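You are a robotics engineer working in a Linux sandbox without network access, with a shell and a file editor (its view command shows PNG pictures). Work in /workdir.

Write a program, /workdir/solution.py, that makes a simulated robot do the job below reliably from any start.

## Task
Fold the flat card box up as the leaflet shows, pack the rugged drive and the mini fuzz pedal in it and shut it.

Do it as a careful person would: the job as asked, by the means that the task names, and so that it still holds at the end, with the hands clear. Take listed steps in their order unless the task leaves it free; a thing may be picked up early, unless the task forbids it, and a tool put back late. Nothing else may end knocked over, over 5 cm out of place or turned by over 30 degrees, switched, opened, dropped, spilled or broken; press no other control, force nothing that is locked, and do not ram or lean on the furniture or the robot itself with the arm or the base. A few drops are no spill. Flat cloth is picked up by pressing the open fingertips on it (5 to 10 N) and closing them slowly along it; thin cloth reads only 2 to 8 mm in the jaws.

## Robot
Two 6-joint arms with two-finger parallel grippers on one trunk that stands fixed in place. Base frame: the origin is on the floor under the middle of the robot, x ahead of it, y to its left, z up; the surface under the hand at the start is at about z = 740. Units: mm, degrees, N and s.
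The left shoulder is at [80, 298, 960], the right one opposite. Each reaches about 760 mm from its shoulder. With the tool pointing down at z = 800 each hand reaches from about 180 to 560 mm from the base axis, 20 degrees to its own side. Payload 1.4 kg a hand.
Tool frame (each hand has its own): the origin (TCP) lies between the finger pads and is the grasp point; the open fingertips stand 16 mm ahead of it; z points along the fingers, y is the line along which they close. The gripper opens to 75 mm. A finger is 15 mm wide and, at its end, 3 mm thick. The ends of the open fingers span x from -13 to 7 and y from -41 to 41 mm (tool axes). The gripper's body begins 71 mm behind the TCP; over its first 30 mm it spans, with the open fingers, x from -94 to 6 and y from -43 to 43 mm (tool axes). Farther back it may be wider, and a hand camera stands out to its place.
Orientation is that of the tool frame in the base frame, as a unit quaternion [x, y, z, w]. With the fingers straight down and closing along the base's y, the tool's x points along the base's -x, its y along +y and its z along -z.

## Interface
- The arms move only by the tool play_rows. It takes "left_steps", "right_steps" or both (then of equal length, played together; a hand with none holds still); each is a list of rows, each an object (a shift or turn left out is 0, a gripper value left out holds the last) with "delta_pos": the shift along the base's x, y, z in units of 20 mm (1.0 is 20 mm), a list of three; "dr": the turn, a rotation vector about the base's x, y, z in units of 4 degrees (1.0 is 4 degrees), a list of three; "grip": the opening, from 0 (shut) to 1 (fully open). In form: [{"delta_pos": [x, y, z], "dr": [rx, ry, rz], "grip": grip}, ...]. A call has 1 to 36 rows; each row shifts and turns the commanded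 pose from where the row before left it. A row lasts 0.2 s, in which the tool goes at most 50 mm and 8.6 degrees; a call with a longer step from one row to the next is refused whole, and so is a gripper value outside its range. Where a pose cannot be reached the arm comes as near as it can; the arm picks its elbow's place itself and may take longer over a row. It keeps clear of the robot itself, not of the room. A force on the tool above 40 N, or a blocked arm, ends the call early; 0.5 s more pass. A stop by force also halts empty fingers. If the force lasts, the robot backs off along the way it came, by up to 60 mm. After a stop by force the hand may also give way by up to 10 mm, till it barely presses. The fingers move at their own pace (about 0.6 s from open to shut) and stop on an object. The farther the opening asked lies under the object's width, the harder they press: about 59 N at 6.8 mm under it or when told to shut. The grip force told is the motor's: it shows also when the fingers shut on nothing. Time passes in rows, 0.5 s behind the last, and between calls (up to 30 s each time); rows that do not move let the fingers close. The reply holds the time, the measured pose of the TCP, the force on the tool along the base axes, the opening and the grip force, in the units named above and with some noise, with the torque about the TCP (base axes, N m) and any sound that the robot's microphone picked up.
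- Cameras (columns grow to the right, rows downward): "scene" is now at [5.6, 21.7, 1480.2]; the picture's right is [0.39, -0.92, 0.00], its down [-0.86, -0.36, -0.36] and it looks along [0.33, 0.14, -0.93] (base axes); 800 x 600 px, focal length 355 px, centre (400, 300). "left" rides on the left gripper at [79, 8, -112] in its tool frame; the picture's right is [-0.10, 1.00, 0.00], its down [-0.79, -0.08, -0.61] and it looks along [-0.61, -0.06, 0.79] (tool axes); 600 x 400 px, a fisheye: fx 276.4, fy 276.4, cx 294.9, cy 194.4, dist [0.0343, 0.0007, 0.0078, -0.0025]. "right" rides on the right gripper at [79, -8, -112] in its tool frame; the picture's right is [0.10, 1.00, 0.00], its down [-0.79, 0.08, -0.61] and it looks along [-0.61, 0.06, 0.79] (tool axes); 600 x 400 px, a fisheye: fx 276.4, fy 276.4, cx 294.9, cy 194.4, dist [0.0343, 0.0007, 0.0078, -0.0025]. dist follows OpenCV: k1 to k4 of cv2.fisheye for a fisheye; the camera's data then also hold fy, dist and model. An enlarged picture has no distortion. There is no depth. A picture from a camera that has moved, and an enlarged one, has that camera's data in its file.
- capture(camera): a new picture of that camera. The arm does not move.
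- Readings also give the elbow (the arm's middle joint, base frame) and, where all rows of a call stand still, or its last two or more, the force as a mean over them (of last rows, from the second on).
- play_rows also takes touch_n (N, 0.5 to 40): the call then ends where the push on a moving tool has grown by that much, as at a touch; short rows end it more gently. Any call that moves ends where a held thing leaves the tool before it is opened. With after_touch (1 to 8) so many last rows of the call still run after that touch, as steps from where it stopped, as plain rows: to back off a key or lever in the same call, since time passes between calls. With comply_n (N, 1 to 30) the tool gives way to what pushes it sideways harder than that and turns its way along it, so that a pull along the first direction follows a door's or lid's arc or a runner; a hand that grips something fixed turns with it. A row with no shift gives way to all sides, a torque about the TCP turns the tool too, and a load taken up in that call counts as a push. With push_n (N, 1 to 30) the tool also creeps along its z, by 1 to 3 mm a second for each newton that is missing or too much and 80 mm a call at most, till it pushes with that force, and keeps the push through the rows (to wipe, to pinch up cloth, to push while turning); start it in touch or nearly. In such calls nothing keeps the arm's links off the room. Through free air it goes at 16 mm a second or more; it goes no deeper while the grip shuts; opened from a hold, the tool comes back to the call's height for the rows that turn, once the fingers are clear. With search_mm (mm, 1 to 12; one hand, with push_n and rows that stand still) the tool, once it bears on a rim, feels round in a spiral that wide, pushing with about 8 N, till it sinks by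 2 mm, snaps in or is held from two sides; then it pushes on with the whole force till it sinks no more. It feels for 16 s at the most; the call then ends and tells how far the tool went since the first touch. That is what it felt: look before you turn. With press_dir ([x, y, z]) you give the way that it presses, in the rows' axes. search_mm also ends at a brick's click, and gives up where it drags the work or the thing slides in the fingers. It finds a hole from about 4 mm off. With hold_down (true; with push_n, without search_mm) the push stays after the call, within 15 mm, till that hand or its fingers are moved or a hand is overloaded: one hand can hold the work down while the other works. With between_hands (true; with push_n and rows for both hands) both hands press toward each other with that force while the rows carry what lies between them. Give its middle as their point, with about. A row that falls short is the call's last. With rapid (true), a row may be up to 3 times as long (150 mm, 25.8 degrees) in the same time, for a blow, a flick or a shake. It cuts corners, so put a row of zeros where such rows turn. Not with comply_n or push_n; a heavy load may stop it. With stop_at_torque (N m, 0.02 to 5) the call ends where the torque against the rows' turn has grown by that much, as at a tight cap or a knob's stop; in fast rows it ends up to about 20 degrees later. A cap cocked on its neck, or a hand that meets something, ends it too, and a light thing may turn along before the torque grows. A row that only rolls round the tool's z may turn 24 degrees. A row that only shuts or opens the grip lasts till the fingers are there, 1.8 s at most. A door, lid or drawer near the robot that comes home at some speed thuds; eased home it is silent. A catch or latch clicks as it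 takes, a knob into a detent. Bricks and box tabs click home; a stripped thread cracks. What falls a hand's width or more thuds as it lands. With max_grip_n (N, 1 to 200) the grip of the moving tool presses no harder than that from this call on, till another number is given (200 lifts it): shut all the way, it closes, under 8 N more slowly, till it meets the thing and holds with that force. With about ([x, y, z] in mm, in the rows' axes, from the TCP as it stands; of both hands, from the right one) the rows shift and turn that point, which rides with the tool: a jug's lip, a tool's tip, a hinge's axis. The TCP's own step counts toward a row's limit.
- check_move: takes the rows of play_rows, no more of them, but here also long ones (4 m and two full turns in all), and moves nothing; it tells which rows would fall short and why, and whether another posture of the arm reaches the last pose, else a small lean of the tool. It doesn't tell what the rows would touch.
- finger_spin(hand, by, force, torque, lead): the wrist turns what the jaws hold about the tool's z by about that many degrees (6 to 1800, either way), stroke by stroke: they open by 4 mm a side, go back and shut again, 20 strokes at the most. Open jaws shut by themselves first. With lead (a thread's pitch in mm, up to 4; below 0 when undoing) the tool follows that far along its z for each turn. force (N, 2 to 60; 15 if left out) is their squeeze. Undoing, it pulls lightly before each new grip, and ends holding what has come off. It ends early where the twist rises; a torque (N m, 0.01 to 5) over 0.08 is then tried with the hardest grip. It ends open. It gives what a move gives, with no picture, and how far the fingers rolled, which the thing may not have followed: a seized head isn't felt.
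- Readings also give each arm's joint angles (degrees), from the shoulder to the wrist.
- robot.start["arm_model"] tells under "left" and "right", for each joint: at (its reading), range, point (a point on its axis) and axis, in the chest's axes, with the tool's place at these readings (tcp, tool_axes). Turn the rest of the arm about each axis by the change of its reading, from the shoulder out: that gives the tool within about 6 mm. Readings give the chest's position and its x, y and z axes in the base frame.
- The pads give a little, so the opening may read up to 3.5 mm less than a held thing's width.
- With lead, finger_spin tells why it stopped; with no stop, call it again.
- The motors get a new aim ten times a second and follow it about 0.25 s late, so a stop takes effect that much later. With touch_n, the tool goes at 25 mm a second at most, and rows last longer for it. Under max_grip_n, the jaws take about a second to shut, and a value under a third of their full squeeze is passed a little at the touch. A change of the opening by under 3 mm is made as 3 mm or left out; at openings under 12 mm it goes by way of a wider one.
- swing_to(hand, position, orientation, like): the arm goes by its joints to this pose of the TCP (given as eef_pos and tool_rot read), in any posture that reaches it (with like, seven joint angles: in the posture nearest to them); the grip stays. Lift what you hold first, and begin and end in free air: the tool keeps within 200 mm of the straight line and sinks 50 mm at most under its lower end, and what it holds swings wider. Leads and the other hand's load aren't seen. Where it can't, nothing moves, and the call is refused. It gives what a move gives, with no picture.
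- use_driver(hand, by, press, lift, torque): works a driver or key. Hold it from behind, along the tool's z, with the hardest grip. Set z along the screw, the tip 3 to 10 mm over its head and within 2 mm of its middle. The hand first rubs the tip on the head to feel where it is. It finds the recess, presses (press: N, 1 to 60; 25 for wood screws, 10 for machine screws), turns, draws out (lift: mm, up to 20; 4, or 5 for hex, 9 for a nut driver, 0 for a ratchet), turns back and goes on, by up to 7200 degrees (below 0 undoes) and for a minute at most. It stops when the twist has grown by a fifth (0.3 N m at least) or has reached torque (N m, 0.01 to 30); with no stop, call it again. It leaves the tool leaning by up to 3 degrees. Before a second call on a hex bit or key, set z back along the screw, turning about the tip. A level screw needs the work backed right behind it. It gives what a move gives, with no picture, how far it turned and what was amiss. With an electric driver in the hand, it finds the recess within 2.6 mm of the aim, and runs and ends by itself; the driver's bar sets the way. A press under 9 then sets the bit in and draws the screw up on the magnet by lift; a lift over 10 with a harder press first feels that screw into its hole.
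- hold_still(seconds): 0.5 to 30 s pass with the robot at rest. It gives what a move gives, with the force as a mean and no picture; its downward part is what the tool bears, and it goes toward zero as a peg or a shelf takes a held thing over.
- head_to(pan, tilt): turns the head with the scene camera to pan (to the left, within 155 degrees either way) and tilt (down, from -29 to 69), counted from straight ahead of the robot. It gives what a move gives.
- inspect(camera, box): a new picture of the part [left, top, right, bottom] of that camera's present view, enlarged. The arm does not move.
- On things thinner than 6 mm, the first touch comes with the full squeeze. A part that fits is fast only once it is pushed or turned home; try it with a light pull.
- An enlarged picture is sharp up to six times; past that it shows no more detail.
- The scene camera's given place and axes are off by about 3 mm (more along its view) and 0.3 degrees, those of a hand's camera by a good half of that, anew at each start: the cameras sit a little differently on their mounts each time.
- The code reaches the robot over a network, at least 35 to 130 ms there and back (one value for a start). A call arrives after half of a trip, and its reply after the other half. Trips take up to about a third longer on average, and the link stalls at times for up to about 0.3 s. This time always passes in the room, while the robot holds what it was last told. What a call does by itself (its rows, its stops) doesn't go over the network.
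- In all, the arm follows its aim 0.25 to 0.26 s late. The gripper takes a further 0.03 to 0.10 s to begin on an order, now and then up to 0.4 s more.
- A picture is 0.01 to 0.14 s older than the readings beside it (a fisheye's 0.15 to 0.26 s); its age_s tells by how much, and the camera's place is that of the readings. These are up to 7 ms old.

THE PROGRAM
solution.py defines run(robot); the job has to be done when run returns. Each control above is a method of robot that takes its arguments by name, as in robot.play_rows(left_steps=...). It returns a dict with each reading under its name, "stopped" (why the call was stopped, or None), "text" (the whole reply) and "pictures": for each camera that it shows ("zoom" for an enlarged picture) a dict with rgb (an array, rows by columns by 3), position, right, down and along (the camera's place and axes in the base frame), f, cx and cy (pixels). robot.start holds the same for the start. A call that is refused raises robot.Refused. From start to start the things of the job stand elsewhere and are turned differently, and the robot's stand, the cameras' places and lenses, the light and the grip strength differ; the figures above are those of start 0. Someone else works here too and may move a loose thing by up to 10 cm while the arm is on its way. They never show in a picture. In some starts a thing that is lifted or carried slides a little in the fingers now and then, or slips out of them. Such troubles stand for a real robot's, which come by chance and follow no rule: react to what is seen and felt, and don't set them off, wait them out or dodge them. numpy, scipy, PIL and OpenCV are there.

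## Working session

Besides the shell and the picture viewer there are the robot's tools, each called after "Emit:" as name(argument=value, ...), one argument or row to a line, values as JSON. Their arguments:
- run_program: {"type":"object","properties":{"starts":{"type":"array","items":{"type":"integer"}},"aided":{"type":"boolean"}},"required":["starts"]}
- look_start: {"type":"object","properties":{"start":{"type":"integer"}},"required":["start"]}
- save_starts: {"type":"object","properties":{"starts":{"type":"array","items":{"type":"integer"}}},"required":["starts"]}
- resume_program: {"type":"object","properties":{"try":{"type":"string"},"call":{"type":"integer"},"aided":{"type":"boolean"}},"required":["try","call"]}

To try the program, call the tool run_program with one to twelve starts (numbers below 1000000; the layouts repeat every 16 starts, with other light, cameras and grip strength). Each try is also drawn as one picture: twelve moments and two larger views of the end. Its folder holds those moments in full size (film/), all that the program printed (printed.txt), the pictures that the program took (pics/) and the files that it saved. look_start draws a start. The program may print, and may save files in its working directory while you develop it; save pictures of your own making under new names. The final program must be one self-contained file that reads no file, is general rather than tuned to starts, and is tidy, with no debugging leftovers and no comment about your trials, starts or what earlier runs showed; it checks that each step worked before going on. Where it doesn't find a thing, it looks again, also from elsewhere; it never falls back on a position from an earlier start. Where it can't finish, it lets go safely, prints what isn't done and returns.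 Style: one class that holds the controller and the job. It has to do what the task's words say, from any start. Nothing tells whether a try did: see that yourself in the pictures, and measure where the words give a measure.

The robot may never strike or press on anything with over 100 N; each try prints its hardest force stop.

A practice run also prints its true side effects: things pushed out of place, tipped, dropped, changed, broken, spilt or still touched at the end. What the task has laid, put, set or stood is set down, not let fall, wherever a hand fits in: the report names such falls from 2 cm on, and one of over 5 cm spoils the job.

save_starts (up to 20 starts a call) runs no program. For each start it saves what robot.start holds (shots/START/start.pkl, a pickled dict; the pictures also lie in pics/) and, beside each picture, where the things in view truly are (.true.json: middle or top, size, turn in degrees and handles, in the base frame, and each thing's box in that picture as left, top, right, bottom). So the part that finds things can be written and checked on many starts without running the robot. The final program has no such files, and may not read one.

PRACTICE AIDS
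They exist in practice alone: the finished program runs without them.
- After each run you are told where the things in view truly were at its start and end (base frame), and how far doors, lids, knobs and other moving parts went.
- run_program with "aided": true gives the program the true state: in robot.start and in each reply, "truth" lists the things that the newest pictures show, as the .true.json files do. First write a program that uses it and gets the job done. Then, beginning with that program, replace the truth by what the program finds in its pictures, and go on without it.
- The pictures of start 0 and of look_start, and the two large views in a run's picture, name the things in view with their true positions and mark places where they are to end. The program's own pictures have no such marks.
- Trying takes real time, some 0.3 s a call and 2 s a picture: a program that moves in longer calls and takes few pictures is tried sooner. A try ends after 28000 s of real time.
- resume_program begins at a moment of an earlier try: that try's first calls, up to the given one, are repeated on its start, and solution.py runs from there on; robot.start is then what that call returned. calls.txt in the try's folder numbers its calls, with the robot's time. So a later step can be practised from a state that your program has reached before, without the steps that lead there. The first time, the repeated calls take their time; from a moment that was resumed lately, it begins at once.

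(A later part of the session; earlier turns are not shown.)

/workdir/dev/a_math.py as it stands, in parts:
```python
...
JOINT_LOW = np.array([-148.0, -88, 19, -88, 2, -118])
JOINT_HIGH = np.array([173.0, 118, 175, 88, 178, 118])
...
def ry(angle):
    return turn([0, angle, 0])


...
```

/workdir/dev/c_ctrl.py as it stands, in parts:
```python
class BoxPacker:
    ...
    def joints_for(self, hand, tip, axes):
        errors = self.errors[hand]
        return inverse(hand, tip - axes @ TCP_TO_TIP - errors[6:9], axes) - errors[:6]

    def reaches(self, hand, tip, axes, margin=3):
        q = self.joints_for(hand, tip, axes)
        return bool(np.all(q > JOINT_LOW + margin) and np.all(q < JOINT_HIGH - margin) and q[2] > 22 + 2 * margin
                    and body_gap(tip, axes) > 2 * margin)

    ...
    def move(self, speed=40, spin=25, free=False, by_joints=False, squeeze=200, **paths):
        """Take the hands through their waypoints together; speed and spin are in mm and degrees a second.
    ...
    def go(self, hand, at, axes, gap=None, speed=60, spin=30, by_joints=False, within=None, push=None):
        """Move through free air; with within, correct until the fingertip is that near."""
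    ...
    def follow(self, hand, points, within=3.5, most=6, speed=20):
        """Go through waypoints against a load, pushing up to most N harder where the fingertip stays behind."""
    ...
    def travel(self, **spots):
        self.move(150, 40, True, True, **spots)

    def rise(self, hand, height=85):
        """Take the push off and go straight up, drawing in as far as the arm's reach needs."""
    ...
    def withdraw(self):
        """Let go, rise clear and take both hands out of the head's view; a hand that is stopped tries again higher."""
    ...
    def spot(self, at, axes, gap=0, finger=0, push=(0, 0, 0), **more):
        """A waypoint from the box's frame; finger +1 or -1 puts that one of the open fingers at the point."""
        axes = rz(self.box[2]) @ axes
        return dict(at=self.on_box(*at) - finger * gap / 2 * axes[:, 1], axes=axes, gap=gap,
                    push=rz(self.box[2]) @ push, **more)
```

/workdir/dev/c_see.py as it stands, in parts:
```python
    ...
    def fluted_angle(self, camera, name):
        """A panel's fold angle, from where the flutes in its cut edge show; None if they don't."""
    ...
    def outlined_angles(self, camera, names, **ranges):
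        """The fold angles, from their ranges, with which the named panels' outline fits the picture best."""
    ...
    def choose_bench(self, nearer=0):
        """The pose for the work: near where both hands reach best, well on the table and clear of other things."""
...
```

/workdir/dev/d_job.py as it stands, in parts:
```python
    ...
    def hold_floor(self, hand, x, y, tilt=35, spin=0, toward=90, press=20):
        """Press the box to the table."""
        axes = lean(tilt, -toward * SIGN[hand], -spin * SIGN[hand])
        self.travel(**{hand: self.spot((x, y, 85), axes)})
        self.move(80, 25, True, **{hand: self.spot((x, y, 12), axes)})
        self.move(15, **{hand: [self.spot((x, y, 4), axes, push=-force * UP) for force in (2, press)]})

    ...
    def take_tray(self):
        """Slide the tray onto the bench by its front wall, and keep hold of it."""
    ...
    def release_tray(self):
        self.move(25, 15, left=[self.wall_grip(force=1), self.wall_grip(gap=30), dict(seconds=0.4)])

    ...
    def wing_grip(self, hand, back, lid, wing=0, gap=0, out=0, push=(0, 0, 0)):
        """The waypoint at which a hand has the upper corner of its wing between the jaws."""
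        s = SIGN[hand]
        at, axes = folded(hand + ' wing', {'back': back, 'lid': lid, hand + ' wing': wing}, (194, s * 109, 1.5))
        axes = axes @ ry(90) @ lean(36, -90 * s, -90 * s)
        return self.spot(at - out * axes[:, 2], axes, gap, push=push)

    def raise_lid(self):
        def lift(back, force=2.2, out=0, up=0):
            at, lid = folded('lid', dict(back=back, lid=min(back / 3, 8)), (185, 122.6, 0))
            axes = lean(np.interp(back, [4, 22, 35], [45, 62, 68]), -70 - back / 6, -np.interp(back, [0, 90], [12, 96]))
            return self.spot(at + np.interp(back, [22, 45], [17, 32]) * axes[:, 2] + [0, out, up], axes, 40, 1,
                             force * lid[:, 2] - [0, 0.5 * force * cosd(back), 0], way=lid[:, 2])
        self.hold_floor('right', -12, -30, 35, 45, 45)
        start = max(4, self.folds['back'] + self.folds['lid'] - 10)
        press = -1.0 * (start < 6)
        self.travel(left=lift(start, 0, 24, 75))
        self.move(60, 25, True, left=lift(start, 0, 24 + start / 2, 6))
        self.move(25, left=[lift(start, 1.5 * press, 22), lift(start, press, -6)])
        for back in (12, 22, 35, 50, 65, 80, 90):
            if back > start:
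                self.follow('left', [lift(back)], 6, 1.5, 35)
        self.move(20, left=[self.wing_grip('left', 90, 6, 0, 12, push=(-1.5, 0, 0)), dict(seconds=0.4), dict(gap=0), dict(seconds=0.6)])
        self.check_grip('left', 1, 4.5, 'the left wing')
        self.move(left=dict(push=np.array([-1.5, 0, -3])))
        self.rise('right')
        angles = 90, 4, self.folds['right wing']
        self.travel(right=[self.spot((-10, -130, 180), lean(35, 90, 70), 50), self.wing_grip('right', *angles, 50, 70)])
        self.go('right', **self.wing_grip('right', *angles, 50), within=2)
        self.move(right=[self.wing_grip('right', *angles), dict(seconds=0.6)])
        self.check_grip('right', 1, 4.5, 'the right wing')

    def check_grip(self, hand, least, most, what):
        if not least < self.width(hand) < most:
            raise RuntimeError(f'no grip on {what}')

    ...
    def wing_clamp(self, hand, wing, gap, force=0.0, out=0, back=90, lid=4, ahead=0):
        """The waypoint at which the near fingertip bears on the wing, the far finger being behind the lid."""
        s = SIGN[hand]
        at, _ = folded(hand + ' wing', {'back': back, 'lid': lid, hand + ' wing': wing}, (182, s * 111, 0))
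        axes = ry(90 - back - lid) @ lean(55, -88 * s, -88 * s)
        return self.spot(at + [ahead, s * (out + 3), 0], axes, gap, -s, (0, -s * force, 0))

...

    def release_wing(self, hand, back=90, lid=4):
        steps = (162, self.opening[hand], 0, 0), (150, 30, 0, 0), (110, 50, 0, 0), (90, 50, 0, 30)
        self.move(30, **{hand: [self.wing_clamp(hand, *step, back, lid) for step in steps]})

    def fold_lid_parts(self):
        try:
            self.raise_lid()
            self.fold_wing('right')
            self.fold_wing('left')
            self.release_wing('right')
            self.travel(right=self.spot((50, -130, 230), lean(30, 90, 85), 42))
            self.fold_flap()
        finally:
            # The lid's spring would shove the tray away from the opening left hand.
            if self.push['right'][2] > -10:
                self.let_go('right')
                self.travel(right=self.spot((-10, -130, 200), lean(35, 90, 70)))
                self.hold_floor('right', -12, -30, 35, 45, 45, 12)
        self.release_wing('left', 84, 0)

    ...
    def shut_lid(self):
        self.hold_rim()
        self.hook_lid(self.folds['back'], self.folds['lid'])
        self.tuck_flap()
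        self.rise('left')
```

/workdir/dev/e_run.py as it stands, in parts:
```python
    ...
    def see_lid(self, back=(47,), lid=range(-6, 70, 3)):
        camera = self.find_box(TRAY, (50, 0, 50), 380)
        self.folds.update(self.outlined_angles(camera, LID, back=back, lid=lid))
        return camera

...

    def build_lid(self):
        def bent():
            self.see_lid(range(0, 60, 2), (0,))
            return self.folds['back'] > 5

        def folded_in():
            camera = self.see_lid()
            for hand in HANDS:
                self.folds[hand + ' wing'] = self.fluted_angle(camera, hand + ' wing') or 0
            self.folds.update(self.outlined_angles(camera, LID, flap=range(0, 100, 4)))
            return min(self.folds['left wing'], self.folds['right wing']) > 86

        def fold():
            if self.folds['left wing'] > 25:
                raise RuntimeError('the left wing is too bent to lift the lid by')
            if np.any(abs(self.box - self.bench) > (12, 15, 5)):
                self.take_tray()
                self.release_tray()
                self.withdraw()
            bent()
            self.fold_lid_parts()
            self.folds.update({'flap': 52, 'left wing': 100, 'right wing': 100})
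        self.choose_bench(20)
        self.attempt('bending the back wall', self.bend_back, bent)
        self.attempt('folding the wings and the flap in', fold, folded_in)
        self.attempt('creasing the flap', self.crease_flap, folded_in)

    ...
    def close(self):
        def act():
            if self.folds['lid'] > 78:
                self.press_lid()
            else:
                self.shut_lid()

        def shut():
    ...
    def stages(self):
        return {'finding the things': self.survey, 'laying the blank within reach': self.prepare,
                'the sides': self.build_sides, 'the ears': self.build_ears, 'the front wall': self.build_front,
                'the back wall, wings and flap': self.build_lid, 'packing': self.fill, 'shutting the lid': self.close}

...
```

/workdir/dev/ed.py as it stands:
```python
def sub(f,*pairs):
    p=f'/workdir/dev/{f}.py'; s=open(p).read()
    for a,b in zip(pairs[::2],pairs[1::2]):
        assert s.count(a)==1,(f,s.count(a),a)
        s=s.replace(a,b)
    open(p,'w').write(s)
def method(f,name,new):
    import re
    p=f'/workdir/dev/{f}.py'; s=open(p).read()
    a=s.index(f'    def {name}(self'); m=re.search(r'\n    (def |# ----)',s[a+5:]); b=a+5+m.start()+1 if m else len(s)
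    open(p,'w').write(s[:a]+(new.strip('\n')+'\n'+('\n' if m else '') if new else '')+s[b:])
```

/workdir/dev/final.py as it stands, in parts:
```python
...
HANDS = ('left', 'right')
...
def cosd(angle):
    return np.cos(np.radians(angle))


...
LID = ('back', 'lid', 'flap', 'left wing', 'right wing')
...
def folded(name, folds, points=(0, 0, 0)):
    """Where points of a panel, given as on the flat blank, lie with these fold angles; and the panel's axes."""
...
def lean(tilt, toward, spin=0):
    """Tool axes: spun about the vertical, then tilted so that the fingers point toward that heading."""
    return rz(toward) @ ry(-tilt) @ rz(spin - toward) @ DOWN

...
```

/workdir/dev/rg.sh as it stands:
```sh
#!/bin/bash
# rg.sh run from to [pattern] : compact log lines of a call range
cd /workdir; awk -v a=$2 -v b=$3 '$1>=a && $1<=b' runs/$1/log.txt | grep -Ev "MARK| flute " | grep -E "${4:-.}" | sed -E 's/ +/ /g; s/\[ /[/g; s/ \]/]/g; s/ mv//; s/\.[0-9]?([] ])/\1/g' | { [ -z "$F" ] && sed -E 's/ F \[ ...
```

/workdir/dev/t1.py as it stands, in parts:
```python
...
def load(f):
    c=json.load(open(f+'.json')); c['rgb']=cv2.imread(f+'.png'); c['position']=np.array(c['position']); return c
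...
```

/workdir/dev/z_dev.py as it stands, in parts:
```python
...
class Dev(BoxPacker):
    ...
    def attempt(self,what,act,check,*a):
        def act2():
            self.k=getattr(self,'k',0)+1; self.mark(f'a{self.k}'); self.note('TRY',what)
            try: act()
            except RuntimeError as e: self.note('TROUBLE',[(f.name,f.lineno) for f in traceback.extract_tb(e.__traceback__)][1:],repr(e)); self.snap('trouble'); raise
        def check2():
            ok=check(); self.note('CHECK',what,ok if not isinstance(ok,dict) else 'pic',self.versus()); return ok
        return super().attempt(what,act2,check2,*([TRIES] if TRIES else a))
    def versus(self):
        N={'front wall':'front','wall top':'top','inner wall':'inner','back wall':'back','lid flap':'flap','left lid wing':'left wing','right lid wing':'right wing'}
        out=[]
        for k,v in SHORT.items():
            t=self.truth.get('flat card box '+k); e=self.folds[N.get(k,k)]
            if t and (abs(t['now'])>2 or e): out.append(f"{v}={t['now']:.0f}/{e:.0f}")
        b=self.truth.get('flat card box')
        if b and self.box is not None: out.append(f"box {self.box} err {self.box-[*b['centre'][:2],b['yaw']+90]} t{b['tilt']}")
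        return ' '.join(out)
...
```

```bash
cd /workdir; cat > /tmp/p1.py <<'EOF'
exec(open('dev/ed.py').read())
method('d_job','raise_lid','''
    def take_wing(self, hand, *angles):
        self.travel(**{hand: self.wing_grip(hand, *angles, 50, 70)})
        self.go(hand, **self.wing_grip(hand, *angles, 50), within=2)
        self.move(**{hand: [self.wing_grip(hand, *angles), dict(seconds=0.6)]})
        self.check_grip(hand, 1, 4.5, f'the {hand} wing')

    def scoop_lid(self):
        """Slide a finger under the flat left wing, lift the lid upright on it and shut the jaws on the wing."""
        def lift(back, force=2.2, out=0, up=0):
            at, lid = folded('lid', dict(back=back, lid=min(back / 3, 8)), (185, 122.6, 0))
            axes = lean(np.interp(back, [4, 22, 35], [45, 62, 68]), -70 - back / 6, -np.interp(back, [0, 90], [12, 96]))
            return self.spot(at + np.interp(back, [22, 45], [17, 32]) * axes[:, 2] + [0, out, up], axes, 40, 1,
                             force * lid[:, 2] - [0, 0.5 * force * cosd(back), 0], way=lid[:, 2])
        start = max(4, self.folds['back'] + self.folds['lid'] - 10)
        press = -1.0 * (start < 6)
        self.travel(left=lift(start, 0, 24, 75))
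        self.move(60, 25, True, left=lift(start, 0, 24 + start / 2, 6))
        self.move(25, left=[lift(start, 1.5 * press, 22), lift(start, press, -6)])
        for back in (12, 22, 35, 50, 65, 80, 90):
            if back > start:
                self.follow('left', [lift(back)], 6, 1.5, 35)
        self.move(20, left=[self.wing_grip('left', 90, 6, 0, 12, push=(-1.5, 0, 0)), dict(seconds=0.4),
                            dict(gap=0), dict(seconds=0.6)])

    def raise_lid(self):
        """Stand the lid up and hold it by both wings."""
        self.hold_floor('right', -12, -30, 35, 45, 45)
        if self.folds['left wing'] > 25:
            angles = [self.folds[name] for name in ('back', 'lid', 'left wing')]
            self.take_wing('left', *angles)
            self.move(25, 15, left=[self.wing_grip('left', *step, push=(-1.5, 0, 0))
                                    for step in np.linspace(angles, (90, 6, 45), 6)[1:]])
            self.folds['left wing'] = 45
        else:
            self.scoop_lid()
        self.check_grip('left', 1, 4.5, 'the left wing')
        self.move(left=dict(push=np.array([-1.5, 0, -3])))
        self.rise('right')
        self.travel(right=self.spot((-10, -130, 180), lean(35, 90, 70), 50))
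        self.take_wing('right', 90, 4, self.folds['right wing'])
''')
method('d_job','release_wing','''
    def release_wing(self, hand, back, lid, ahead):
        """Open the clamp; with ahead below 0 the far finger stays close behind the lid and takes the wing's spring."""
        steps = (162, self.opening[hand], 0, 0), (150, 30, 0, ahead), (110, 50, 0, ahead), (90, 50, 30, ahead)
        self.move(30, **{hand: [self.wing_clamp(hand, wing, gap, 0, out, back, lid, shift)
                                for wing, gap, out, shift in steps]})
''')
sub('d_job',"self.release_wing('right')","self.release_wing('right', 90, 4, -14)","self.release_wing('left', 84, 0)","self.release_wing('left', 84, 0, 0)")
method('e_run','build_lid','''
    def see_back(self):
        self.see_lid(range(0, 60, 2), (0,))
        return self.folds['back']

    def square_tray(self, within):
        """Bring a tray that has strayed back to the bench."""
        if np.any(abs(self.box - self.bench) > within):
            self.take_tray()
            self.release_tray()
            self.withdraw()
            self.see_lid()

    def build_back(self):
        self.choose_bench(20)
        self.attempt('bending the back wall', self.bend_back, lambda: self.see_back() > 5)

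    def build_lid(self):
        def folded_in(flap):
            camera = self.see_lid()
            for hand in HANDS:
                self.folds[hand + ' wing'] = self.fluted_angle(camera, hand + ' wing') or 0
            self.folds.update(self.outlined_angles(camera, LID, flap=range(0, 100, 4)))
            return min(self.folds['left wing'], self.folds['right wing']) > 86 and self.folds['flap'] > flap

        def fold():
            self.square_tray((12, 15, 5))
            self.see_back()
            self.fold_lid_parts()
            self.folds.update({'flap': 52, 'left wing': 100, 'right wing': 100})
        self.attempt('folding the wings and the flap in', fold, lambda: folded_in(30), 4)
        self.attempt('creasing the flap', self.crease_flap, lambda: folded_in(62))
''')
sub('e_run',"""            else:
                self.shut_lid()""","""            else:
                self.square_tray((30, 30, 12))
                self.shut_lid()""",
"""                'the back wall, wings and flap': self.build_lid, 'packing': self.fill, 'shutting the lid': self.close}""",
"""                'the back wall': self.build_back, 'the wings and the flap': self.build_lid, 'packing': self.fill,
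                'shutting the lid': self.close}""")
EOF
python3 /tmp/p1.py; grep -h "CHECK creasing\|CHECK folding the wings" runs/12[6-8]_*/log.txt | grep -o "CHECK [a-z]* \|fl=[-0-9]*/[0-9]*" | tr '\n' ' ' | sed 's/CHECK/\n/g' | sort | uniq -c; cat dev/c_see.py
```

```text
      1 
      9  creasing  
      1  creasing  fl=-5/0 
      4  creasing  fl=0/72 
      2  creasing  fl=0/76 
      9  folding  
      1  folding  fl=-6/4 
      5  folding  fl=0/52 
      1  folding  fl=0/56 
    # ---- pictures

    def picture(self, reply, name):
        camera = dict(reply['pictures'][name])
        u, _, v = np.linalg.svd(np.array([camera['right'], camera['down'], camera['along']]).T)
        camera.update(axes=u @ v, position=np.array(camera['position'], float))
        rgb = camera['rgb'].astype(np.float32)
        camera['light'] = rgb.mean(-1)
        red, green, blue = np.moveaxis(rgb, -1, 0) / (camera['light'] + 15)
        glare = np.exp((rgb - 255) / 42) @ np.float32([1, 0.5, 0])
        camera.update(card=red - blue, pedal=blue - green, drive=red - green + glare,
                      lit=(rgb[..., 0] - rgb[..., 2]) / 80,
                      scale=camera['f'] / (camera['position'][2] - TABLE) * 0.9)
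        return camera

    def look(self, at=None, span=300):
        """A picture from the head: the whole view, or an enlarged one span mm high round a point."""
        if at is None:
            camera = self.overview = self.picture(self.call('capture', camera='scene'), 'scene')
        else:
            view = self.overview
            half = np.clip(span / 2 * view['f'] / ((at - view['position']) @ view['axes'][:, 2]), 50, 290)
            half = np.array([half * 4 / 3, half])
            middle = np.clip(project(view, at), half, [800, 600] - half)
            frame = [int(value) for value in (*(middle - half), *(middle + half))]
            camera = self.picture(self.call('inspect', camera='scene', box=frame), 'zoom')
        return dict(camera, position=camera['position'] + self.scene_shift)

    def from_above(self, camera, image):
        """The picture as a map of the table, indexed like MAP."""
        pixels = np.float32(project(camera, MAP))
        return cv2.remap(cv2.GaussianBlur(image, (0, 0), 1.5 * camera['scale']), pixels, None, cv2.INTER_LINEAR,
                         borderMode=cv2.BORDER_REPLICATE)

    def search(self, camera, tint, solids, names, pose, reach, sweep, ruled_out=()):
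        """The pose within reach mm and sweep degrees at which a thing's outline stands out best."""
        slopes = np.array(np.gradient(self.from_above(camera, camera[tint])))
        slopes /= np.linalg.norm(slopes, axis=0) + 0.03
        near = np.linalg.norm(MAP[..., :2] - pose[:2], axis=2) < reach
        for other in ruled_out:
            near &= np.linalg.norm(MAP[..., :2] - other[:2], axis=2) > 30
        best = -np.inf, pose
        for heading in pose[2] + np.arange(-sweep, sweep + 1, 3):
            eye = unplaced([*pose[:2], heading], camera['position'])
            points, ways = silhouette(solids, names, eye)
            flat = cast(points, eye)
            normals = outward(cast(points + ways, eye) - flat)
            cells = np.rint(rz(heading)[:2, :2] @ flat.T / CELL).astype(int)
            half, scores = abs(cells).max(), 0
            for slope, parts in zip(slopes, rz(heading)[:2, :2] @ normals.T):
                kernel = np.zeros((2 * half + 1,) * 2, np.float32)
                np.add.at(kernel, tuple(cells + half), -parts / len(parts))
                scores += cv2.filter2D(slope, -1, kernel)[near]
            if scores.max() > best[0]:
                best = scores.max(), np.array([*MAP[near][scores.argmax(), :2], heading])
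        return best[1]

    def fit_rim(self, camera, tint, outline, place, count, radii):
        """Fit count numbers, with which place(numbers, points) lays an outline on the picture's edges.

        Gives the numbers, how many of the outline's points agree, and the numbers' covariance."""
        numbers = np.zeros(count)
        for radius in radii:
            rim, ways = outline
            pixels = project(camera, place(numbers, rim))
            normals = -outward(project(camera, place(numbers, rim + ways)) - pixels)
            steps = np.arange(-radius - 3, radius + 3.1, 0.5)
            lines = pixels[:, None] + normals[:, None] * steps[:, None]
            drop = np.nan_to_num(-gaussian_filter1d(sample(camera[tint], lines, np.nan), 1.5, axis=1, order=1))
            drop *= np.roll(sample(camera['light'], lines), -5, 1) > 30
            best = drop[:, 6:-6].argmax(1) + 6
            before, peak, after = (drop[np.arange(len(best)), best + k] for k in (-1, 0, 1))
            found = (peak > 0.02) & (peak > before) & (peak > after)
            if found.sum() < 20:
                return numbers, 0, None
            offset = steps[best] + 0.25 * (before - after) / (before - 2 * peak + after - 1e-9)
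            edges, normals, rim = (pixels + normals * offset[:, None])[found], normals[found], rim[found]
            fit = least_squares(
                lambda x: np.r_[((project(camera, place(x, rim)) - edges) * normals).sum(1), 0.02 * x],
                numbers, loss='cauchy', f_scale=radius / 8)
            numbers = fit.x
        agreeing = int((abs(fit.fun[:-count]) < max(0.8, 1.1 * camera['scale'])).sum())
        return numbers, agreeing, np.linalg.inv(fit.jac.T @ fit.jac)

    def locate(self, camera, tint, solids, names, pose, reach, sweep, give=lambda points: 0):
        """A thing's pose, the share of its outline that the picture bears out, and how far the outline had to give.

        give(points) is the one way in which the outline may differ from the solids'."""
        pose = self.search(camera, tint, solids, names, pose, reach, sweep)
        outline = silhouette(solids, names, unplaced(pose, camera['position']))
        radii = [round(max(camera['scale'], 0.8) * radius) for radius in (9, 5, 3)]
        change, agreeing, _ = self.fit_rim(
            camera, tint, outline, lambda x, points: placed(pose + x[:3], points + x[3] * give(points)), 4, radii)
        return pose + change[:3], agreeing / len(outline[0]), change[3]

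    def fluted_angle(self, camera, name):
        """A panel's fold angle, from where the flutes in its cut edge show; None if they don't."""
        corners = np.array(PANELS[name][3])
        runs = [np.linspace(a, b, int(abs(b[0] - a[0]))) for a, b in zip(corners, corners[1:])
                if abs(b[0] - a[0]) > 1.5 * abs(b[1] - a[1])]
        edge = np.concatenate(runs)
        shifts = np.arange(-3.75, 3.8, 0.75) if 'ear' in name else np.zeros(1)
        rows = np.array([[np.c_[edge, np.full(len(edge), z + shift)] for shift in shifts] for z in (0.75, 2.25)])
        angles, scores = np.arange(-45.0, 140), []
        for angle in angles:
            points = placed(self.box, folded(name, {**self.folds, name: angle}, rows)[0])
            low, high = np.log(sample(camera['light'], project(camera, points)) + 10)
            waves = np.exp(2j * np.pi * edge[:, 0] / FLUTE)
            parts = np.cumsum([len(run) for run in runs[:-1]])
            strength = sum(abs(part @ (wave - wave.mean()))
                           for part, wave in zip(np.split(high - low, parts, 1), np.split(waves, parts)))
            scores.append((strength * (1 - 0.03 * abs(shifts))).max() / len(edge))
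        self.score = max(scores), max(s for a, s in zip(angles, scores) if abs(a - angles[np.argmax(scores)]) > 12)
        self.note('flute', name, angles[np.argmax(scores)], int(100*self.score[0]), int(100*self.score[1]))
        return angles[np.argmax(scores)] if max(scores) > 0.14 else None

    def outlined_angles(self, camera, names, **ranges):
        """The fold angles, from their ranges, with which the named panels' outline fits the picture best."""
        eye = self.in_box(camera['position'])
        tint = cv2.GaussianBlur(camera['card'], (0, 0), camera['scale'])

        def score(angles):
            points, ways = silhouette(box_solids({**self.folds, **dict(zip(ranges, angles))}), names, eye)
            pixels = project(camera, placed(self.box, points))
            normals = 2 * camera['scale'] * outward(project(camera, placed(self.box, points + ways)) - pixels)
            contrast = sample(tint, pixels + normals, np.nan) - sample(tint, pixels - normals, np.nan)
            return np.nansum(np.tanh(contrast / 0.3) - 0.35)
        return dict(zip(ranges, max(product(*ranges.values()), key=score)))

    def hand_view(self, hand):
        """A picture from a hand, placed where that camera truly is as far as the arm's errors are known."""
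        self.call('hold_still', seconds=0.5)
        camera = self.picture(self.call('capture', camera=hand), hand)
        tcp, axes = forward(hand, self.joints(hand))
        camera['arm'] = self.joints(hand), self.way[hand].copy(), (camera['position'] - tcp) @ axes, axes.T @ camera['axes']
        camera['position'], camera['axes'] = self.camera_pose(hand, camera['arm'], self.errors[hand])
        return camera

    def camera_pose(self, hand, arm, errors):
        q, way, mount, mount_axes = arm
        tcp, axes = self.true_tcp(hand, q, way, errors)
        return tcp + axes @ (mount + errors[9:12]), axes @ turn(errors[12:]) @ mount_axes

    def sight_blank(self, hand):
        """Learn the arm's errors from where its camera sees the flat blank."""
        camera = self.hand_view(hand)
        eye = camera['position']
        rim, ways = silhouette(box_solids({}), PANELS, self.in_box(eye))
        first = np.zeros(3)
        if len(self.sightings[hand]) < 2:
            warmth = cv2.GaussianBlur(np.clip(camera['card'], 0, 0.7), (0, 0), 3)
            inner, outer = (placed(self.box, rim + side * np.cross(ways, UP))[::2] - eye for side in (-9, 9))
            grid = np.stack(np.meshgrid(*[np.arange(-8, 8.1, 2)] * 3), -1).reshape(-1, 3)
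            first = max(grid, key=lambda x: np.nansum(sample(warmth, project(camera, inner @ turn(x) + eye), np.nan)
                                                      - sample(warmth, project(camera, outer @ turn(x) + eye), np.nan)))

        def place(x, points):
            return (placed(self.box, points) - eye - x[:3]) @ turn(first + x[3:]) + eye
        x, agreeing, spread = self.fit_rim(camera, 'card', (rim, ways), place, 6, (20, 14, 9, 6, 4, 4))
        if agreeing < 70:
            return
        weight = np.linalg.cholesky(np.linalg.inv(spread + np.diag([0.6**2] * 3 + [0.17**2] * 3))).T
        self.sightings[hand].append((camera['arm'], eye + x[:3], turn(first + x[3:]) @ camera['axes'], weight))
        self.fit_errors(hand)

    def fit_errors(self, hand):
        usual = np.array([1, 1.5, 1.5, 4, 4, 4, 6, 6, 2, 1.7, 1.7, 1.7, 0.2, 0.2, 0.2])

        def misfit(errors):
            parts = [errors / usual]
            for arm, position, axes, weight in self.sightings[hand]:
                at, model_axes = self.camera_pose(hand, arm, errors)
                parts.append(weight @ np.r_[position - at, turn_of(axes @ model_axes.T)])
            return np.concatenate(parts)
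        self.errors[hand] = least_squares(misfit, self.errors[hand], loss='soft_l1', f_scale=2).x

    def calibrate(self, hand, views):
        """Sight the flat blank from several postures; sightings count only if the blank lay still meanwhile."""
        s, known = SIGN[hand], len(self.sightings[hand])
        for _ in range(3):
            before = self.box
            for x, y, z, tilt, roll, spin in views:
                at = placed(self.bench, [x, s * y, z])
                for more in range(0, 51 - tilt, 10):
                    axes = rz(self.bearing(hand, at)) @ ry(-tilt - more) @ rx(s * roll) @ rz(s * spin) @ DOWN
                    if self.reaches(hand, at, axes, 8):
                        self.travel(**{hand: dict(at=at, axes=axes, gap=0)})
                        self.sight_blank(hand)
                        break
            self.park(hand)
            self.find_box(PANELS)
            if abs(self.box - before).max() < 3 and len(self.sightings[hand]) > known + len(views) / 2:
                return
            del self.sightings[hand][known:]
            self.fit_errors(hand)
        raise RuntimeError(f'the {hand} hand does not see the blank')

    # ---- finding things

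    def find_blank(self):
        solids = box_solids({})
        for pan, tilt in ((10, 62), (30, 55), (-15, 55)):
            self.call('head_to', pan=pan, tilt=tilt)
            self.box = self.search(self.look(), 'card', solids, PANELS, np.array([430.0, 100, 0]), 450, 180)
            self.box, share, height = self.locate(self.look(self.on_box(50, 0), 560), 'card', solids, PANELS, self.box,
                                                  30, 6, lambda points: UP)
            if share > 0.45:
                self.scene_shift[2] -= height
                return
        raise RuntimeError('the flat box is not to be seen')

    def hand_views(self):
        """Pictures from the hands, one after another from several places over the table."""
        for hand, x in product(HANDS[::-1], (300, 430)):
            at = np.array([x, 60 + SIGN[hand] * 230, TABLE + 200])
            self.travel(**{hand: dict(at=at, axes=self.leaning(hand, [at]), gap=75)})
            camera = self.hand_view(hand)
            self.park(hand)
            yield camera

    def find_box(self, names, middle=(50, 0, 0), span=430):
        """Find the box again by the named panels, whose fold angles are certain; gives the picture."""
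        solids = box_solids(self.folds)
        wider = chain((self.look() for _ in range(2)), self.hand_views())
        while True:
            camera = self.look(self.on_box(*middle), span)
            pose, share, _ = self.locate(camera, 'card', solids, names, self.box, 50, 21)
            if names == TRAY and pose[0] < self.edge + 68:
                # Beyond the table the ground may have the card's hue, but the tray's lit rim still stands out.
                rim = {'rim': RIM, 'back': solids['back'], 'lid': solids['lid']}
                pose, share, _ = max((pose, share, 0), self.locate(camera, 'lit', rim, ['rim'], pose, 13, 3),
                                     key=lambda found: found[1])
            self.note('box', pose, share)
            if share > 0.45:
                self.box = pose
                return camera
            view = next(wider, None)
            if view is None:
                raise RuntimeError('the box is not to be seen')
            self.box = self.search(view, 'card', solids, names, self.box, 250, 75)

    def find_item(self, name):
        """Look for an item with the head, then with the hands from over the table."""
        solids, camera, poses = item_solids(name), self.look(), []
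        near, reach = (self.items[name], 200) if name in self.items else (np.array([440.0, 0, 0]), 350)
        for reach in (reach, 450, reach, 450, 450):
            poses.append(self.search(camera, name, solids, solids, near, reach, 90, poses))
            if self.sight_item(name, self.look(placed(poses[-1], [0, 0, 0]), 260), poses[-1], 30):
                return
        if not any(self.sight_item(name, view, np.r_[view['position'][:2] + [70, 0], 0], 250) for view in self.hand_views()):
            raise RuntimeError(f'the {name} is not to be seen')

    def sight_item(self, name, camera, pose, reach):
        solids = item_solids(name)
        pose = self.search(camera, name, solids, solids, pose, reach, 90)
        pose, share, growth = self.locate(camera, name, solids, solids, pose, 20, 9,
                                          lambda points: points * [2, 2, 0] / ITEMS[name])
        self.note('item', name, pose, int(100*share), growth)
        seen = share > 0.55 and abs(growth) < 3
        if seen:
            self.items[name] = pose
        return seen

    def item_area(self, name):
        return placed(self.items[name], item_solids(name)[name])

    def map_table(self):
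        """Find the table's near edge and how much room there is at each place between the things that stay."""
        camera = self.look(np.array([430.0, 40, TABLE]), 800)
        card, pedal, light = (self.from_above(camera, camera[tint]) for tint in ('card', 'pedal', 'light'))
        blank = [placed(self.box, corners) for corners in box_solids({}).values()]
        loose = covered(blank, 12) | covered(map(self.item_area, ITEMS), 33)
        beside = covered(blank, 40) & ~loose
        slopes = np.gradient(np.log(light + 20))
        steps = np.median(slopes[0][:, abs(MAP[0, :, 1] - 50) < 300], axis=1)
        self.edge = MAP[np.where(MAP[:, 0, 0] < self.box[0], steps, 0).argmax(), 0, 0]
        odd = (np.hypot(card - np.median(card[beside]), pedal - np.median(pedal[beside])) > 0.2) | (np.hypot(*slopes) > 0.09)
        odd = cv2.morphologyEx(np.uint8(odd & ~loose & (MAP[..., 0] > self.edge + 10)), cv2.MORPH_OPEN, np.ones((2, 2)))
        self.room = distances(odd == 0)

    def choose_bench(self, nearer=0):
        """The pose for the work: near where both hands reach best, well on the table and clear of other things."""
        def cost(pose):
            area = covered([placed(pose, corners) for corners in (*box_solids({}).values(), ELBOW_ROOM)])
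            return np.linalg.norm(pose - best) + np.maximum(8 - self.room[area], 0).sum() / 10
        best = BENCH - [nearer / 2, 0, 0]
        self.bench = min((np.maximum(BENCH + [-x, y, 0], [self.edge + 70, 0, 0])
                          for x in range(0, nearer + 9, 4) for y in range(0, 21, 5)), key=cost)
```

```bash
cd /workdir; grep -n "def take_wing\|def scoop_lid\|def raise_lid\|def release_wing\|def square_tray\|def build_back\|def see_back" dev/*.py | grep -v final; ls runs | tail -3
```

```text
dev/d_job.py:268:    def take_wing(self, hand, *angles):
dev/d_job.py:274:    def scoop_lid(self):
dev/d_job.py:292:    def raise_lid(self):
dev/d_job.py:380:    def release_wing(self, hand, back, lid, ahead):
dev/e_run.py:138:    def see_back(self):
dev/e_run.py:142:    def square_tray(self, within):
dev/e_run.py:150:    def build_back(self):
128_start50
128_start51
128_start58
```

```bash
cd /workdir; cat > /tmp/t40.py <<'EOF'
import pickle,glob
for r in sorted(glob.glob('runs/12[3-8]_*')):
    try: S=pickle.load(open(r+'/states.pkl','rb'))
    except Exception: continue
    ks=list(S)
    if 'fill' not in ks: continue
    i=ks.index('fill'); out=[]
    for k in ks[max(i-1,0):i+1]:
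        f=pickle.loads(S[k][1])['folds']; out.append([int(f[n]) for n in ('lid','flap','left wing','right wing')])
    print(r[5:],out)
EOF
python3 /tmp/t40.py
python3 - <<'EOF'
exec(open('/workdir/dev/ed.py').read())
sub('z_dev',"""if t and (abs(t['now'])>2 or e): out.append(f"{v}={t['now']:.0f}/{e:.0f}")""","""if (t and abs(t['now'])>2 or e): out.append(f"{v}={t['now'] if t else 0:.0f}/{e:.0f}")""")
EOF
cat > dev/e6.py <<'EOF'
WATCH=dict(take_wing=((60,0,60),420),release_wing=((60,0,60),420),take_flap=((60,0,60),420))
def experiment(d):
    d.done.append('build_back')
    d.build_lid()
EOF
python3 dev/mk.py dev/e6.py 128_start45 a12
```

```text
126_start36 [[0, 52, 99, 105], [0, 76, 102, 105]]
126_start37 [[-3, 52, 99, 104], [3, 72, 104, 103]]
126_start39 [[0, 52, 102, 105], [3, 76, 103, 103]]
126_start40 [[3, 52, 103, 106], [3, 72, 102, 105]]
126_start41 [[15, 12, 99, 105], [3, 72, 102, 105]]
126_start43 [[0, 52, 104, 101], [3, 76, 104, 104]]
126_start44 [[0, 52, 102, 106], [3, 72, 104, 106]]
128_start38 [[3, 52, 99, 101], [3, 72, 100, 99]]
128_start45 [[3, 4, 98, 99], [3, 0, 95, 100]]
128_start46 [[0, 56, 99, 96], [3, 72, 99, 99]]
128_start47 [[3, 52, 93, 103], [0, 76, 93, 103]]
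128_start48 [[0, 52, 99, 96], [0, 76, 99, 99]]
128_start49 [[3, 48, 95, 104], [0, 76, 96, 103]]
128_start50 [[0, 52, 95, 97], [3, 72, 96, 97]]
128_start51 [[0, 52, 99, 96], [0, 76, 100, 98]]
128_start58 [[0, 52, 95, 97], [3, 72, 95, 99]]
resume call 434
DRY EXC [('experiment', 1866), ('build_lid', 1701), ('attempt', 1820), ('attempt', 1543)] AttributeError("type object 'R' has no attribute 'Refused'")
```

Emit:
resume_program(
  try="128_start45",
  call=434,
  aided=true,
)

```text
start 45: the program ran to its end; ended at 940 s after 48 calls; force stops 1, the hardest at 40 N; side effects: none; picture: runs/129_start45/film.png
truly, at the start (base frame, mm): flat card box middle [332.0, 72.0, 741.0], turned -71.0 degrees; rugged drive middle [481.0, -154.0, 749.0], turned -56.0 degrees; flat card box inside top [333.0, 72.0, 743.0], turned -71.0 degrees; mini fuzz pedal middle [343.0, -172.0, 756.0], turned 107.0 degrees; dust brush middle [500.0, -255.0, 776.0], turned -90.0 degrees; flat card box front wall middle [248.0, 43.0, 741.0], turned to -0.0 degrees (shut 90.0, open 0.0); duster middle [386.0, -344.0, 756.0], its own corners [[372.0, -228.0, 742.0], [313.0, -317.0, 741.0], [302.0, -437.0, 741.0], [453.0, -351.0, 741.0]], 29% lying open; flat card box wall top middle [225.0, 35.0, 741.0], turned to -0.0 degrees (shut 90.0, open 0.0); flat card box inner wall middle [202.0, 27.0, 741.0], turned to -0.0 degrees (shut 90.0, open 0.0); flat card box right front ear middle [283.0, -64.0, 741.0], turned to 0.0 degrees (shut 90.0, open 0.0); swab tube middle [500.0, -315.0, 780.0], turned -90.0 degrees; flat card box left front ear middle [210.0, 150.0, 741.0], turned to -0.0 degrees (shut 90.0, open 0.0); flat card box left side middle [296.0, 179.0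, 741.0], turned to 0.0 degrees (shut 90.0, open 0.0); flat card box right side middle [368.0, -36.0, 741.0], turned to 0.0 degrees (shut 90.0, open 0.0); flat card box back wall middle [415.0, 100.0, 741.0], turned to -0.0 degrees (shut 90.0, open 0.0); flat card box left back ear middle [379.0, 207.0, 741.0], turned to 0.0 degrees (shut 90.0, open 0.0)
truly, at the end (base frame, mm): flat card box middle [383.0, 67.0, 741.0], turned -90.0 degrees; rugged drive middle [481.0, -154.0, 749.0], turned -56.0 degrees; flat card box inside top [385.0, 67.0, 743.0], turned -90.0 degrees; mini fuzz pedal middle [343.0, -172.0, 756.0], turned 107.0 degrees; cleaner bottle cap middle [241.0, -420.0, 748.0], turned 90.0 degrees; folded teal t-shirt middle [365.0, 457.0, 771.0], turned -89.0 degrees; duster middle [386.0, -344.0, 756.0], its own corners [[372.0, -228.0, 742.0], [313.0, -317.0, 741.0], [302.0, -437.0, 741.0], [453.0, -351.0, 741.0]], 29% lying open; folded teal t-shirt middle [373.0, 462.0, 750.0], turned -91.0 degrees; head cleaner bottle middle [495.0, -435.0, 780.0], turned -90.0 degrees; swab tube middle [500.0, -315.0, 780.0], turned -90.0 degrees; flat card box left front ear middle [320.0, 131.0, 763.0], turned to 89.5 degrees (shut 90.0, open 0.0); flat card box left side middle [383.0, 158.0, 763.0], turned to 90.0 degrees (shut 90.0, open 0.0); dust brush middle [500.0, -255.0, 776.0], turned -90.0 degrees; caddy middle [364.0, -600.0, 766.0], turned -90.0 degrees; flat card box wall top middle [320.0, 67.0, 785.0], turned to 81.3 degrees (shut 90.0, open 0.0); flat card box left lid wing middle [514.0, 153.0, 829.0], turned to 95.2 degrees (shut 90.0, open 0.0)
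truly, parts that move: flat card box front wall turns from 90 (shut) to 0 (open) degrees: -0 at the start, -0.2 to 91.5 on the way, 89.4 at the end; flat card box wall top turns from 90 (shut) to 0 (open) degrees: -0 at the start, -0 to 98.4 on the way, 81.3 at the end; flat card box inner wall turns from 90 (shut) to 0 (open) degrees: -0 at the start, -0 to 110.4 on the way, 97.6 at the end; flat card box right front ear turns from 90 (shut) to 0 (open) degrees: 0 at the start, -71.5 to 132.2 on the way, 89.5 at the end; flat card box left front ear turns from 90 (shut) to 0 (open) degrees: -0 at the start, -69.7 to 141.6 on the way, 89.5 at the end; flat card box left side turns from 90 (shut) to 0 (open) degrees: 0 at the start, 0 to 158 on the way, 90 at the end; flat card box right side turns from 90 (shut) to 0 (open) degrees: 0 at the start, 0 to 158.6 on the way, 90 at the end; flat card box back wall turns from 90 (shut) to 0 (open) degrees: -0 at the start, -0 to 90.7 on the way, 43.7 at the end
folding the wings and the flap in: the left hand does not reach [273. 359. 957.] [nan nan nan nan nan nan]
folding the wings and the flap in: the left hand does not reach [272. 361. 957.] [nan nan nan nan nan nan]
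folding the wings and the flap in: the left hand does not reach [272. 361. 957.] [nan nan nan nan nan nan]
folding the wings and the flap in: the left hand does not reach [273. 362. 957.] [nan nan nan nan nan nan]
EXC
```

```bash
cd /workdir; grep -E "CHECK (folding the wings|creasing)|TROUBLE|take_flap|MARK (a1[0-9]|fill)" runs/126_start41/log.txt | sed -E 's/ls=.*(B=.*)/\1/' | cut -c1-200; W=120 dev/rg.sh $(ls runs | tail -1) 0 1000 "SNAP|CHECK|TROUBLE|EXC|CLEAR|STOP|take_|raise_lid|release" | sed -E 's/ls=.*(B=.*)/\1/'
```

```text
300 === MARK a10 t 532.0
343 === MARK a11 t 616.6
374 === MARK a12 t 682.6
389 === MARK a13 t 715.0
452   mv take_flap r [ 52.2 -35.9 183. ] err [ 0.1 -0.9  0.8] F [7.3 3.7 1.9] w 2.0
469 CHECK folding the wings and the flap in True B=0/47 L=-0/15 lw=104/99 rw=0/105 box [359.5  91.3   2.1] err [ 3.5 -0.7 -0.9] t0
469 === MARK a14 t 879.7
482   mv take_flap r [155.3 -35.9 154.2] err [-2.7 -0.9 -2.2] F [ 6.9  3.7 -0.7] w 3.5
493 CHECK creasing the flap True B=0/47 L=-0/3 lw=104/102 rw=0/105 box [391.7  75.    1. ] err [3.7 0.  0. ] t0
493 === MARK fill t 931.5
495 === MARK a15 t 931.5
520 === MARK a16 t 970.2
569 === MARK a17 t 1011.8
443 take_tray l [-61 27 15] err [1 -2 1] w 8.7
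446 release_tray l [-63 29 13] err [-0 -0 -0] w 30.2
454 TROUBLE [('fold', 1699), ('fold_lid_parts', 1450), ('raise_lid', 1359), ('take_wing', 1331), ('travel', 563), ('move
455 SNAP trouble B=44 ls=90 L=2 rw=100 box=[384, 67, 741],0,t0
458 CHECK folding the wings and the flap in False ls=90/89 rs=90/89 lf=90/82 rf=90/76 lb=94/95 rb=98/99 F=89/89 T=81/85 
462 TROUBLE [('fold', 1699), ('fold_lid_parts', 1450), ('raise_lid', 1359), ('take_wing', 1331), ('travel', 563), ('move
463 SNAP trouble 
466 CHECK folding the wings and the flap in False ls=90/89 rs=90/89 lf=90/82 rf=90/76 lb=94/95 rb=98/99 F=89/89 T=81/85 
470 TROUBLE [('fold', 1699), ('fold_lid_parts', 1450), ('raise_lid', 1359), ('take_wing', 1331), ('travel', 563), ('move
471 SNAP trouble 
474 CHECK folding the wings and the flap in False ls=90/89 rs=90/89 lf=90/82 rf=90/76 lb=94/95 rb=98/99 F=89/89 T=81/85 
478 TROUBLE [('fold', 1699), ('fold_lid_parts', 1450), ('raise_lid', 1359), ('take_wing', 1331), ('travel', 563), ('move
479 SNAP trouble 
482 CHECK folding the wings and the flap in False ls=90/89 rs=90/89 lf=90/82 rf=90/76 lb=94/95 rb=98/99 F=89/89 T=81/85 
482 EXC [('experiment', 1866), ('build_lid', 1701), ('attempt', 1820), ('attempt', 1548)] RuntimeError('folding the wing
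```

```bash
cd /workdir; cat dev/a_math.py | sed -n 1,166p | grep -n "def \|^[A-Z_]* =" ; cat > /tmp/t41.py <<'EOF'
import glob,pickle,numpy as np
G={}; exec(''.join(open(f).read() for f in sorted(glob.glob('/workdir/dev/[a-e]_*.py'))),G); globals().update(G)
b=BoxPacker.__new__(BoxPacker); b.__dict__.update(pickle.loads(pickle.load(open('/workdir/runs/128_start45/states.pkl','rb'))['a12'][1]))
np.set_printoptions(precision=0,suppress=True)
b.errors={h:np.zeros(15) for h in HANDS}
for bx in (386,410):
  b.box=np.array([bx,72.,0])
  for L in (36,50,60,70,80):
    for ang,out in (((44,2,95),40),((44,2,95),0),((44,2,60),40),((68,4,70),0),((90,6,45),0),((90,6,10),0)):
        at,axes=folded('left wing',{'back':ang[0],'lid':ang[1],'left wing':ang[2]},(194,109,1.5)); axes=axes@ry(90)@lean(L,-90,-90)
        p=b.spot(at-out*axes[:,2],axes); print(bx,L,ang,out,b.reaches('left',p['at'],p['axes'],2),b.joints_for('left',p['at'],p['axes'])) if bx==410 or L==60 else 0
print(JOINT_LOW,JOINT_HIGH)
EOF
python3 /tmp/t41.py 2>/dev/null
```

```text
10:TABLE = 740.0
11:CARD = 3.0
12:HANDS = ('left', 'right')
13:SIGN = {'left': 1, 'right': -1}
14:OTHER = {'left': 'right', 'right': 'left'}
15:UP = np.array([0.0, 0.0, 1.0])
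16:DOWN = np.diag([-1.0, 1.0, -1.0])
17:MIRROR = np.diag([1.0, -1.0, 1.0])
18:PARKED = {hand: np.array([250.0, s * 380, 960]) for hand, s in SIGN.items()}
21:CELL = 3.0
22:MAP = np.stack(np.meshgrid(np.arange(90, 850, CELL), np.arange(-480, 560, CELL), TABLE, indexing='ij'), -1)[:, :, 0]
25:JOINT_LOW = np.array([-148.0, -88, 19, -88, 2, -118])
26:JOINT_HIGH = np.array([173.0, 118, 175, 88, 178, 118])
27:STIFFNESS = np.array([80.0, 80, 80, 10, 10, 10])
28:BACKLASH = np.array([0.18, 0.07, 0.0, 0.14, 0.15, 0.14])
29:WRIST_TO_TCP = np.array([44.0, 0.0, 166.3])
30:TCP_TO_TIP = np.array([-3.0, 0.0, 16.0])
31:FLEX = np.array([0.3, 0.3, 0.15])
32:HAND_HULL = np.array([[89, 0, -145, 29], [-55, 0, -205, 48], [0, 50, -97, 18], [0, -50, -97, 18], [-82, 0, -105, 45],
35:BODY_CORNER = np.array([146.0, 859.0])
38:def turn(vector):
43:def turn_of(matrix):
47:def rx(angle):
51:def ry(angle):
55:def rz(angle):
59:def cosd(angle):
63:def sind(angle):
67:def atand(y, x):
71:def wrap(angle, period=360):
75:def links(hand, q):
89:def forward(hand, q):
94:def inverse(hand, tcp, axes):
111:def jacobian(hand, q):
113:    def tip(angles):
120:def friction(q):
128:def body_gap(tip, axes, gap=0):
134:def project(camera, points):
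147:def sample(image, pixels, outside=0.0):
150:def on_map(points):
155:def covered(polygons, margin=0):
163:def distances(free):
386 60 (44, 2, 95) 40 True [20. 44. 62. 61. 99. 22.]
386 60 (44, 2, 95) 0 True [19. 47. 64. 55. 99. 21.]
386 60 (44, 2, 60) 40 True [  5.  42.  69.  54.  66. -10.]
386 60 (68, 4, 70) 0 True [ 15.  13. 123.   1.  83.   1.]
386 60 (90, 6, 45) 0 True [  6.   6. 151. -36.  58. -23.]
386 60 (90, 6, 10) 0 True [ -3.  21. 118.  22.  31. -75.]
410 36 (44, 2, 95) 40 False [nan nan nan nan nan nan]
410 36 (44, 2, 95) 0 False [nan nan nan nan nan nan]
410 36 (44, 2, 60) 40 False [nan nan nan nan nan nan]
410 36 (68, 4, 70) 0 True [14. 35. 82. 45. 83. -3.]
410 36 (90, 6, 45) 0 True [ 13.  11. 124.   8.  73. -28.]
410 36 (90, 6, 10) 0 True [  7.  22. 104.  36.  57. -69.]
410 50 (44, 2, 95) 40 False [nan nan nan nan nan nan]
410 50 (44, 2, 95) 0 False [nan nan nan nan nan nan]
410 50 (44, 2, 60) 40 False [nan nan nan nan nan nan]
410 50 (68, 4, 70) 0 True [ 14.  23. 104.  21.  82.  -1.]
410 50 (90, 6, 45) 0 True [  9.   8. 138. -15.  64. -26.]
410 50 (90, 6, 10) 0 True [  1.  23. 109.  29.  41. -73.]
410 60 (44, 2, 95) 40 True [19. 51. 48. 67. 99. 21.]
410 60 (44, 2, 95) 0 True [18. 54. 51. 60. 99. 20.]
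410 60 (44, 2, 60) 40 True [  5.  49.  57.  60.  66. -11.]
410 60 (68, 4, 70) 0 True [ 14.  17. 117.   3.  82.   0.]
410 60 (90, 6, 45) 0 True [  6.  10. 146. -35.  57. -23.]
410 60 (90, 6, 10) 0 True [ -2.  25. 112.  24.  31. -75.]
410 70 (44, 2, 95) 40 True [ 20.  37.  75.  45. 103.  20.]
410 70 (44, 2, 95) 0 True [ 19.  43.  74.  40. 103.  19.]
410 70 (44, 2, 60) 40 True [ 4. 36. 82. 37. 64. -7.]
410 70 (68, 4, 70) 0 True [ 14.  15. 129. -16.  82.   2.]
410 70 (90, 6, 45) 0 True [  3.  18. 152. -59.  51. -17.]
410 70 (90, 6, 10) 0 True [ -6.  29. 113.  20.  20. -77.]
410 80 (44, 2, 95) 40 True [ 22.  29.  93.  26. 108.  20.]
410 80 (44, 2, 95) 0 True [ 21.  35.  91.  21. 107.  18.]
410 80 (44, 2, 60) 40 True [  3.  28. 100.  16.  62.  -3.]
410 80 (68, 4, 70) 0 True [ 14.  15. 139. -37.  82.   3.]
410 80 (90, 6, 45) 0 False [  1.  31. 155. -88.  47. -10.]
410 80 (90, 6, 10) 0 True [ -8.  33. 115.  13.   9. -76.]
[-148.  -88.   19.  -88.    2. -118.] [173. 118. 175.  88. 178. 118.]
```

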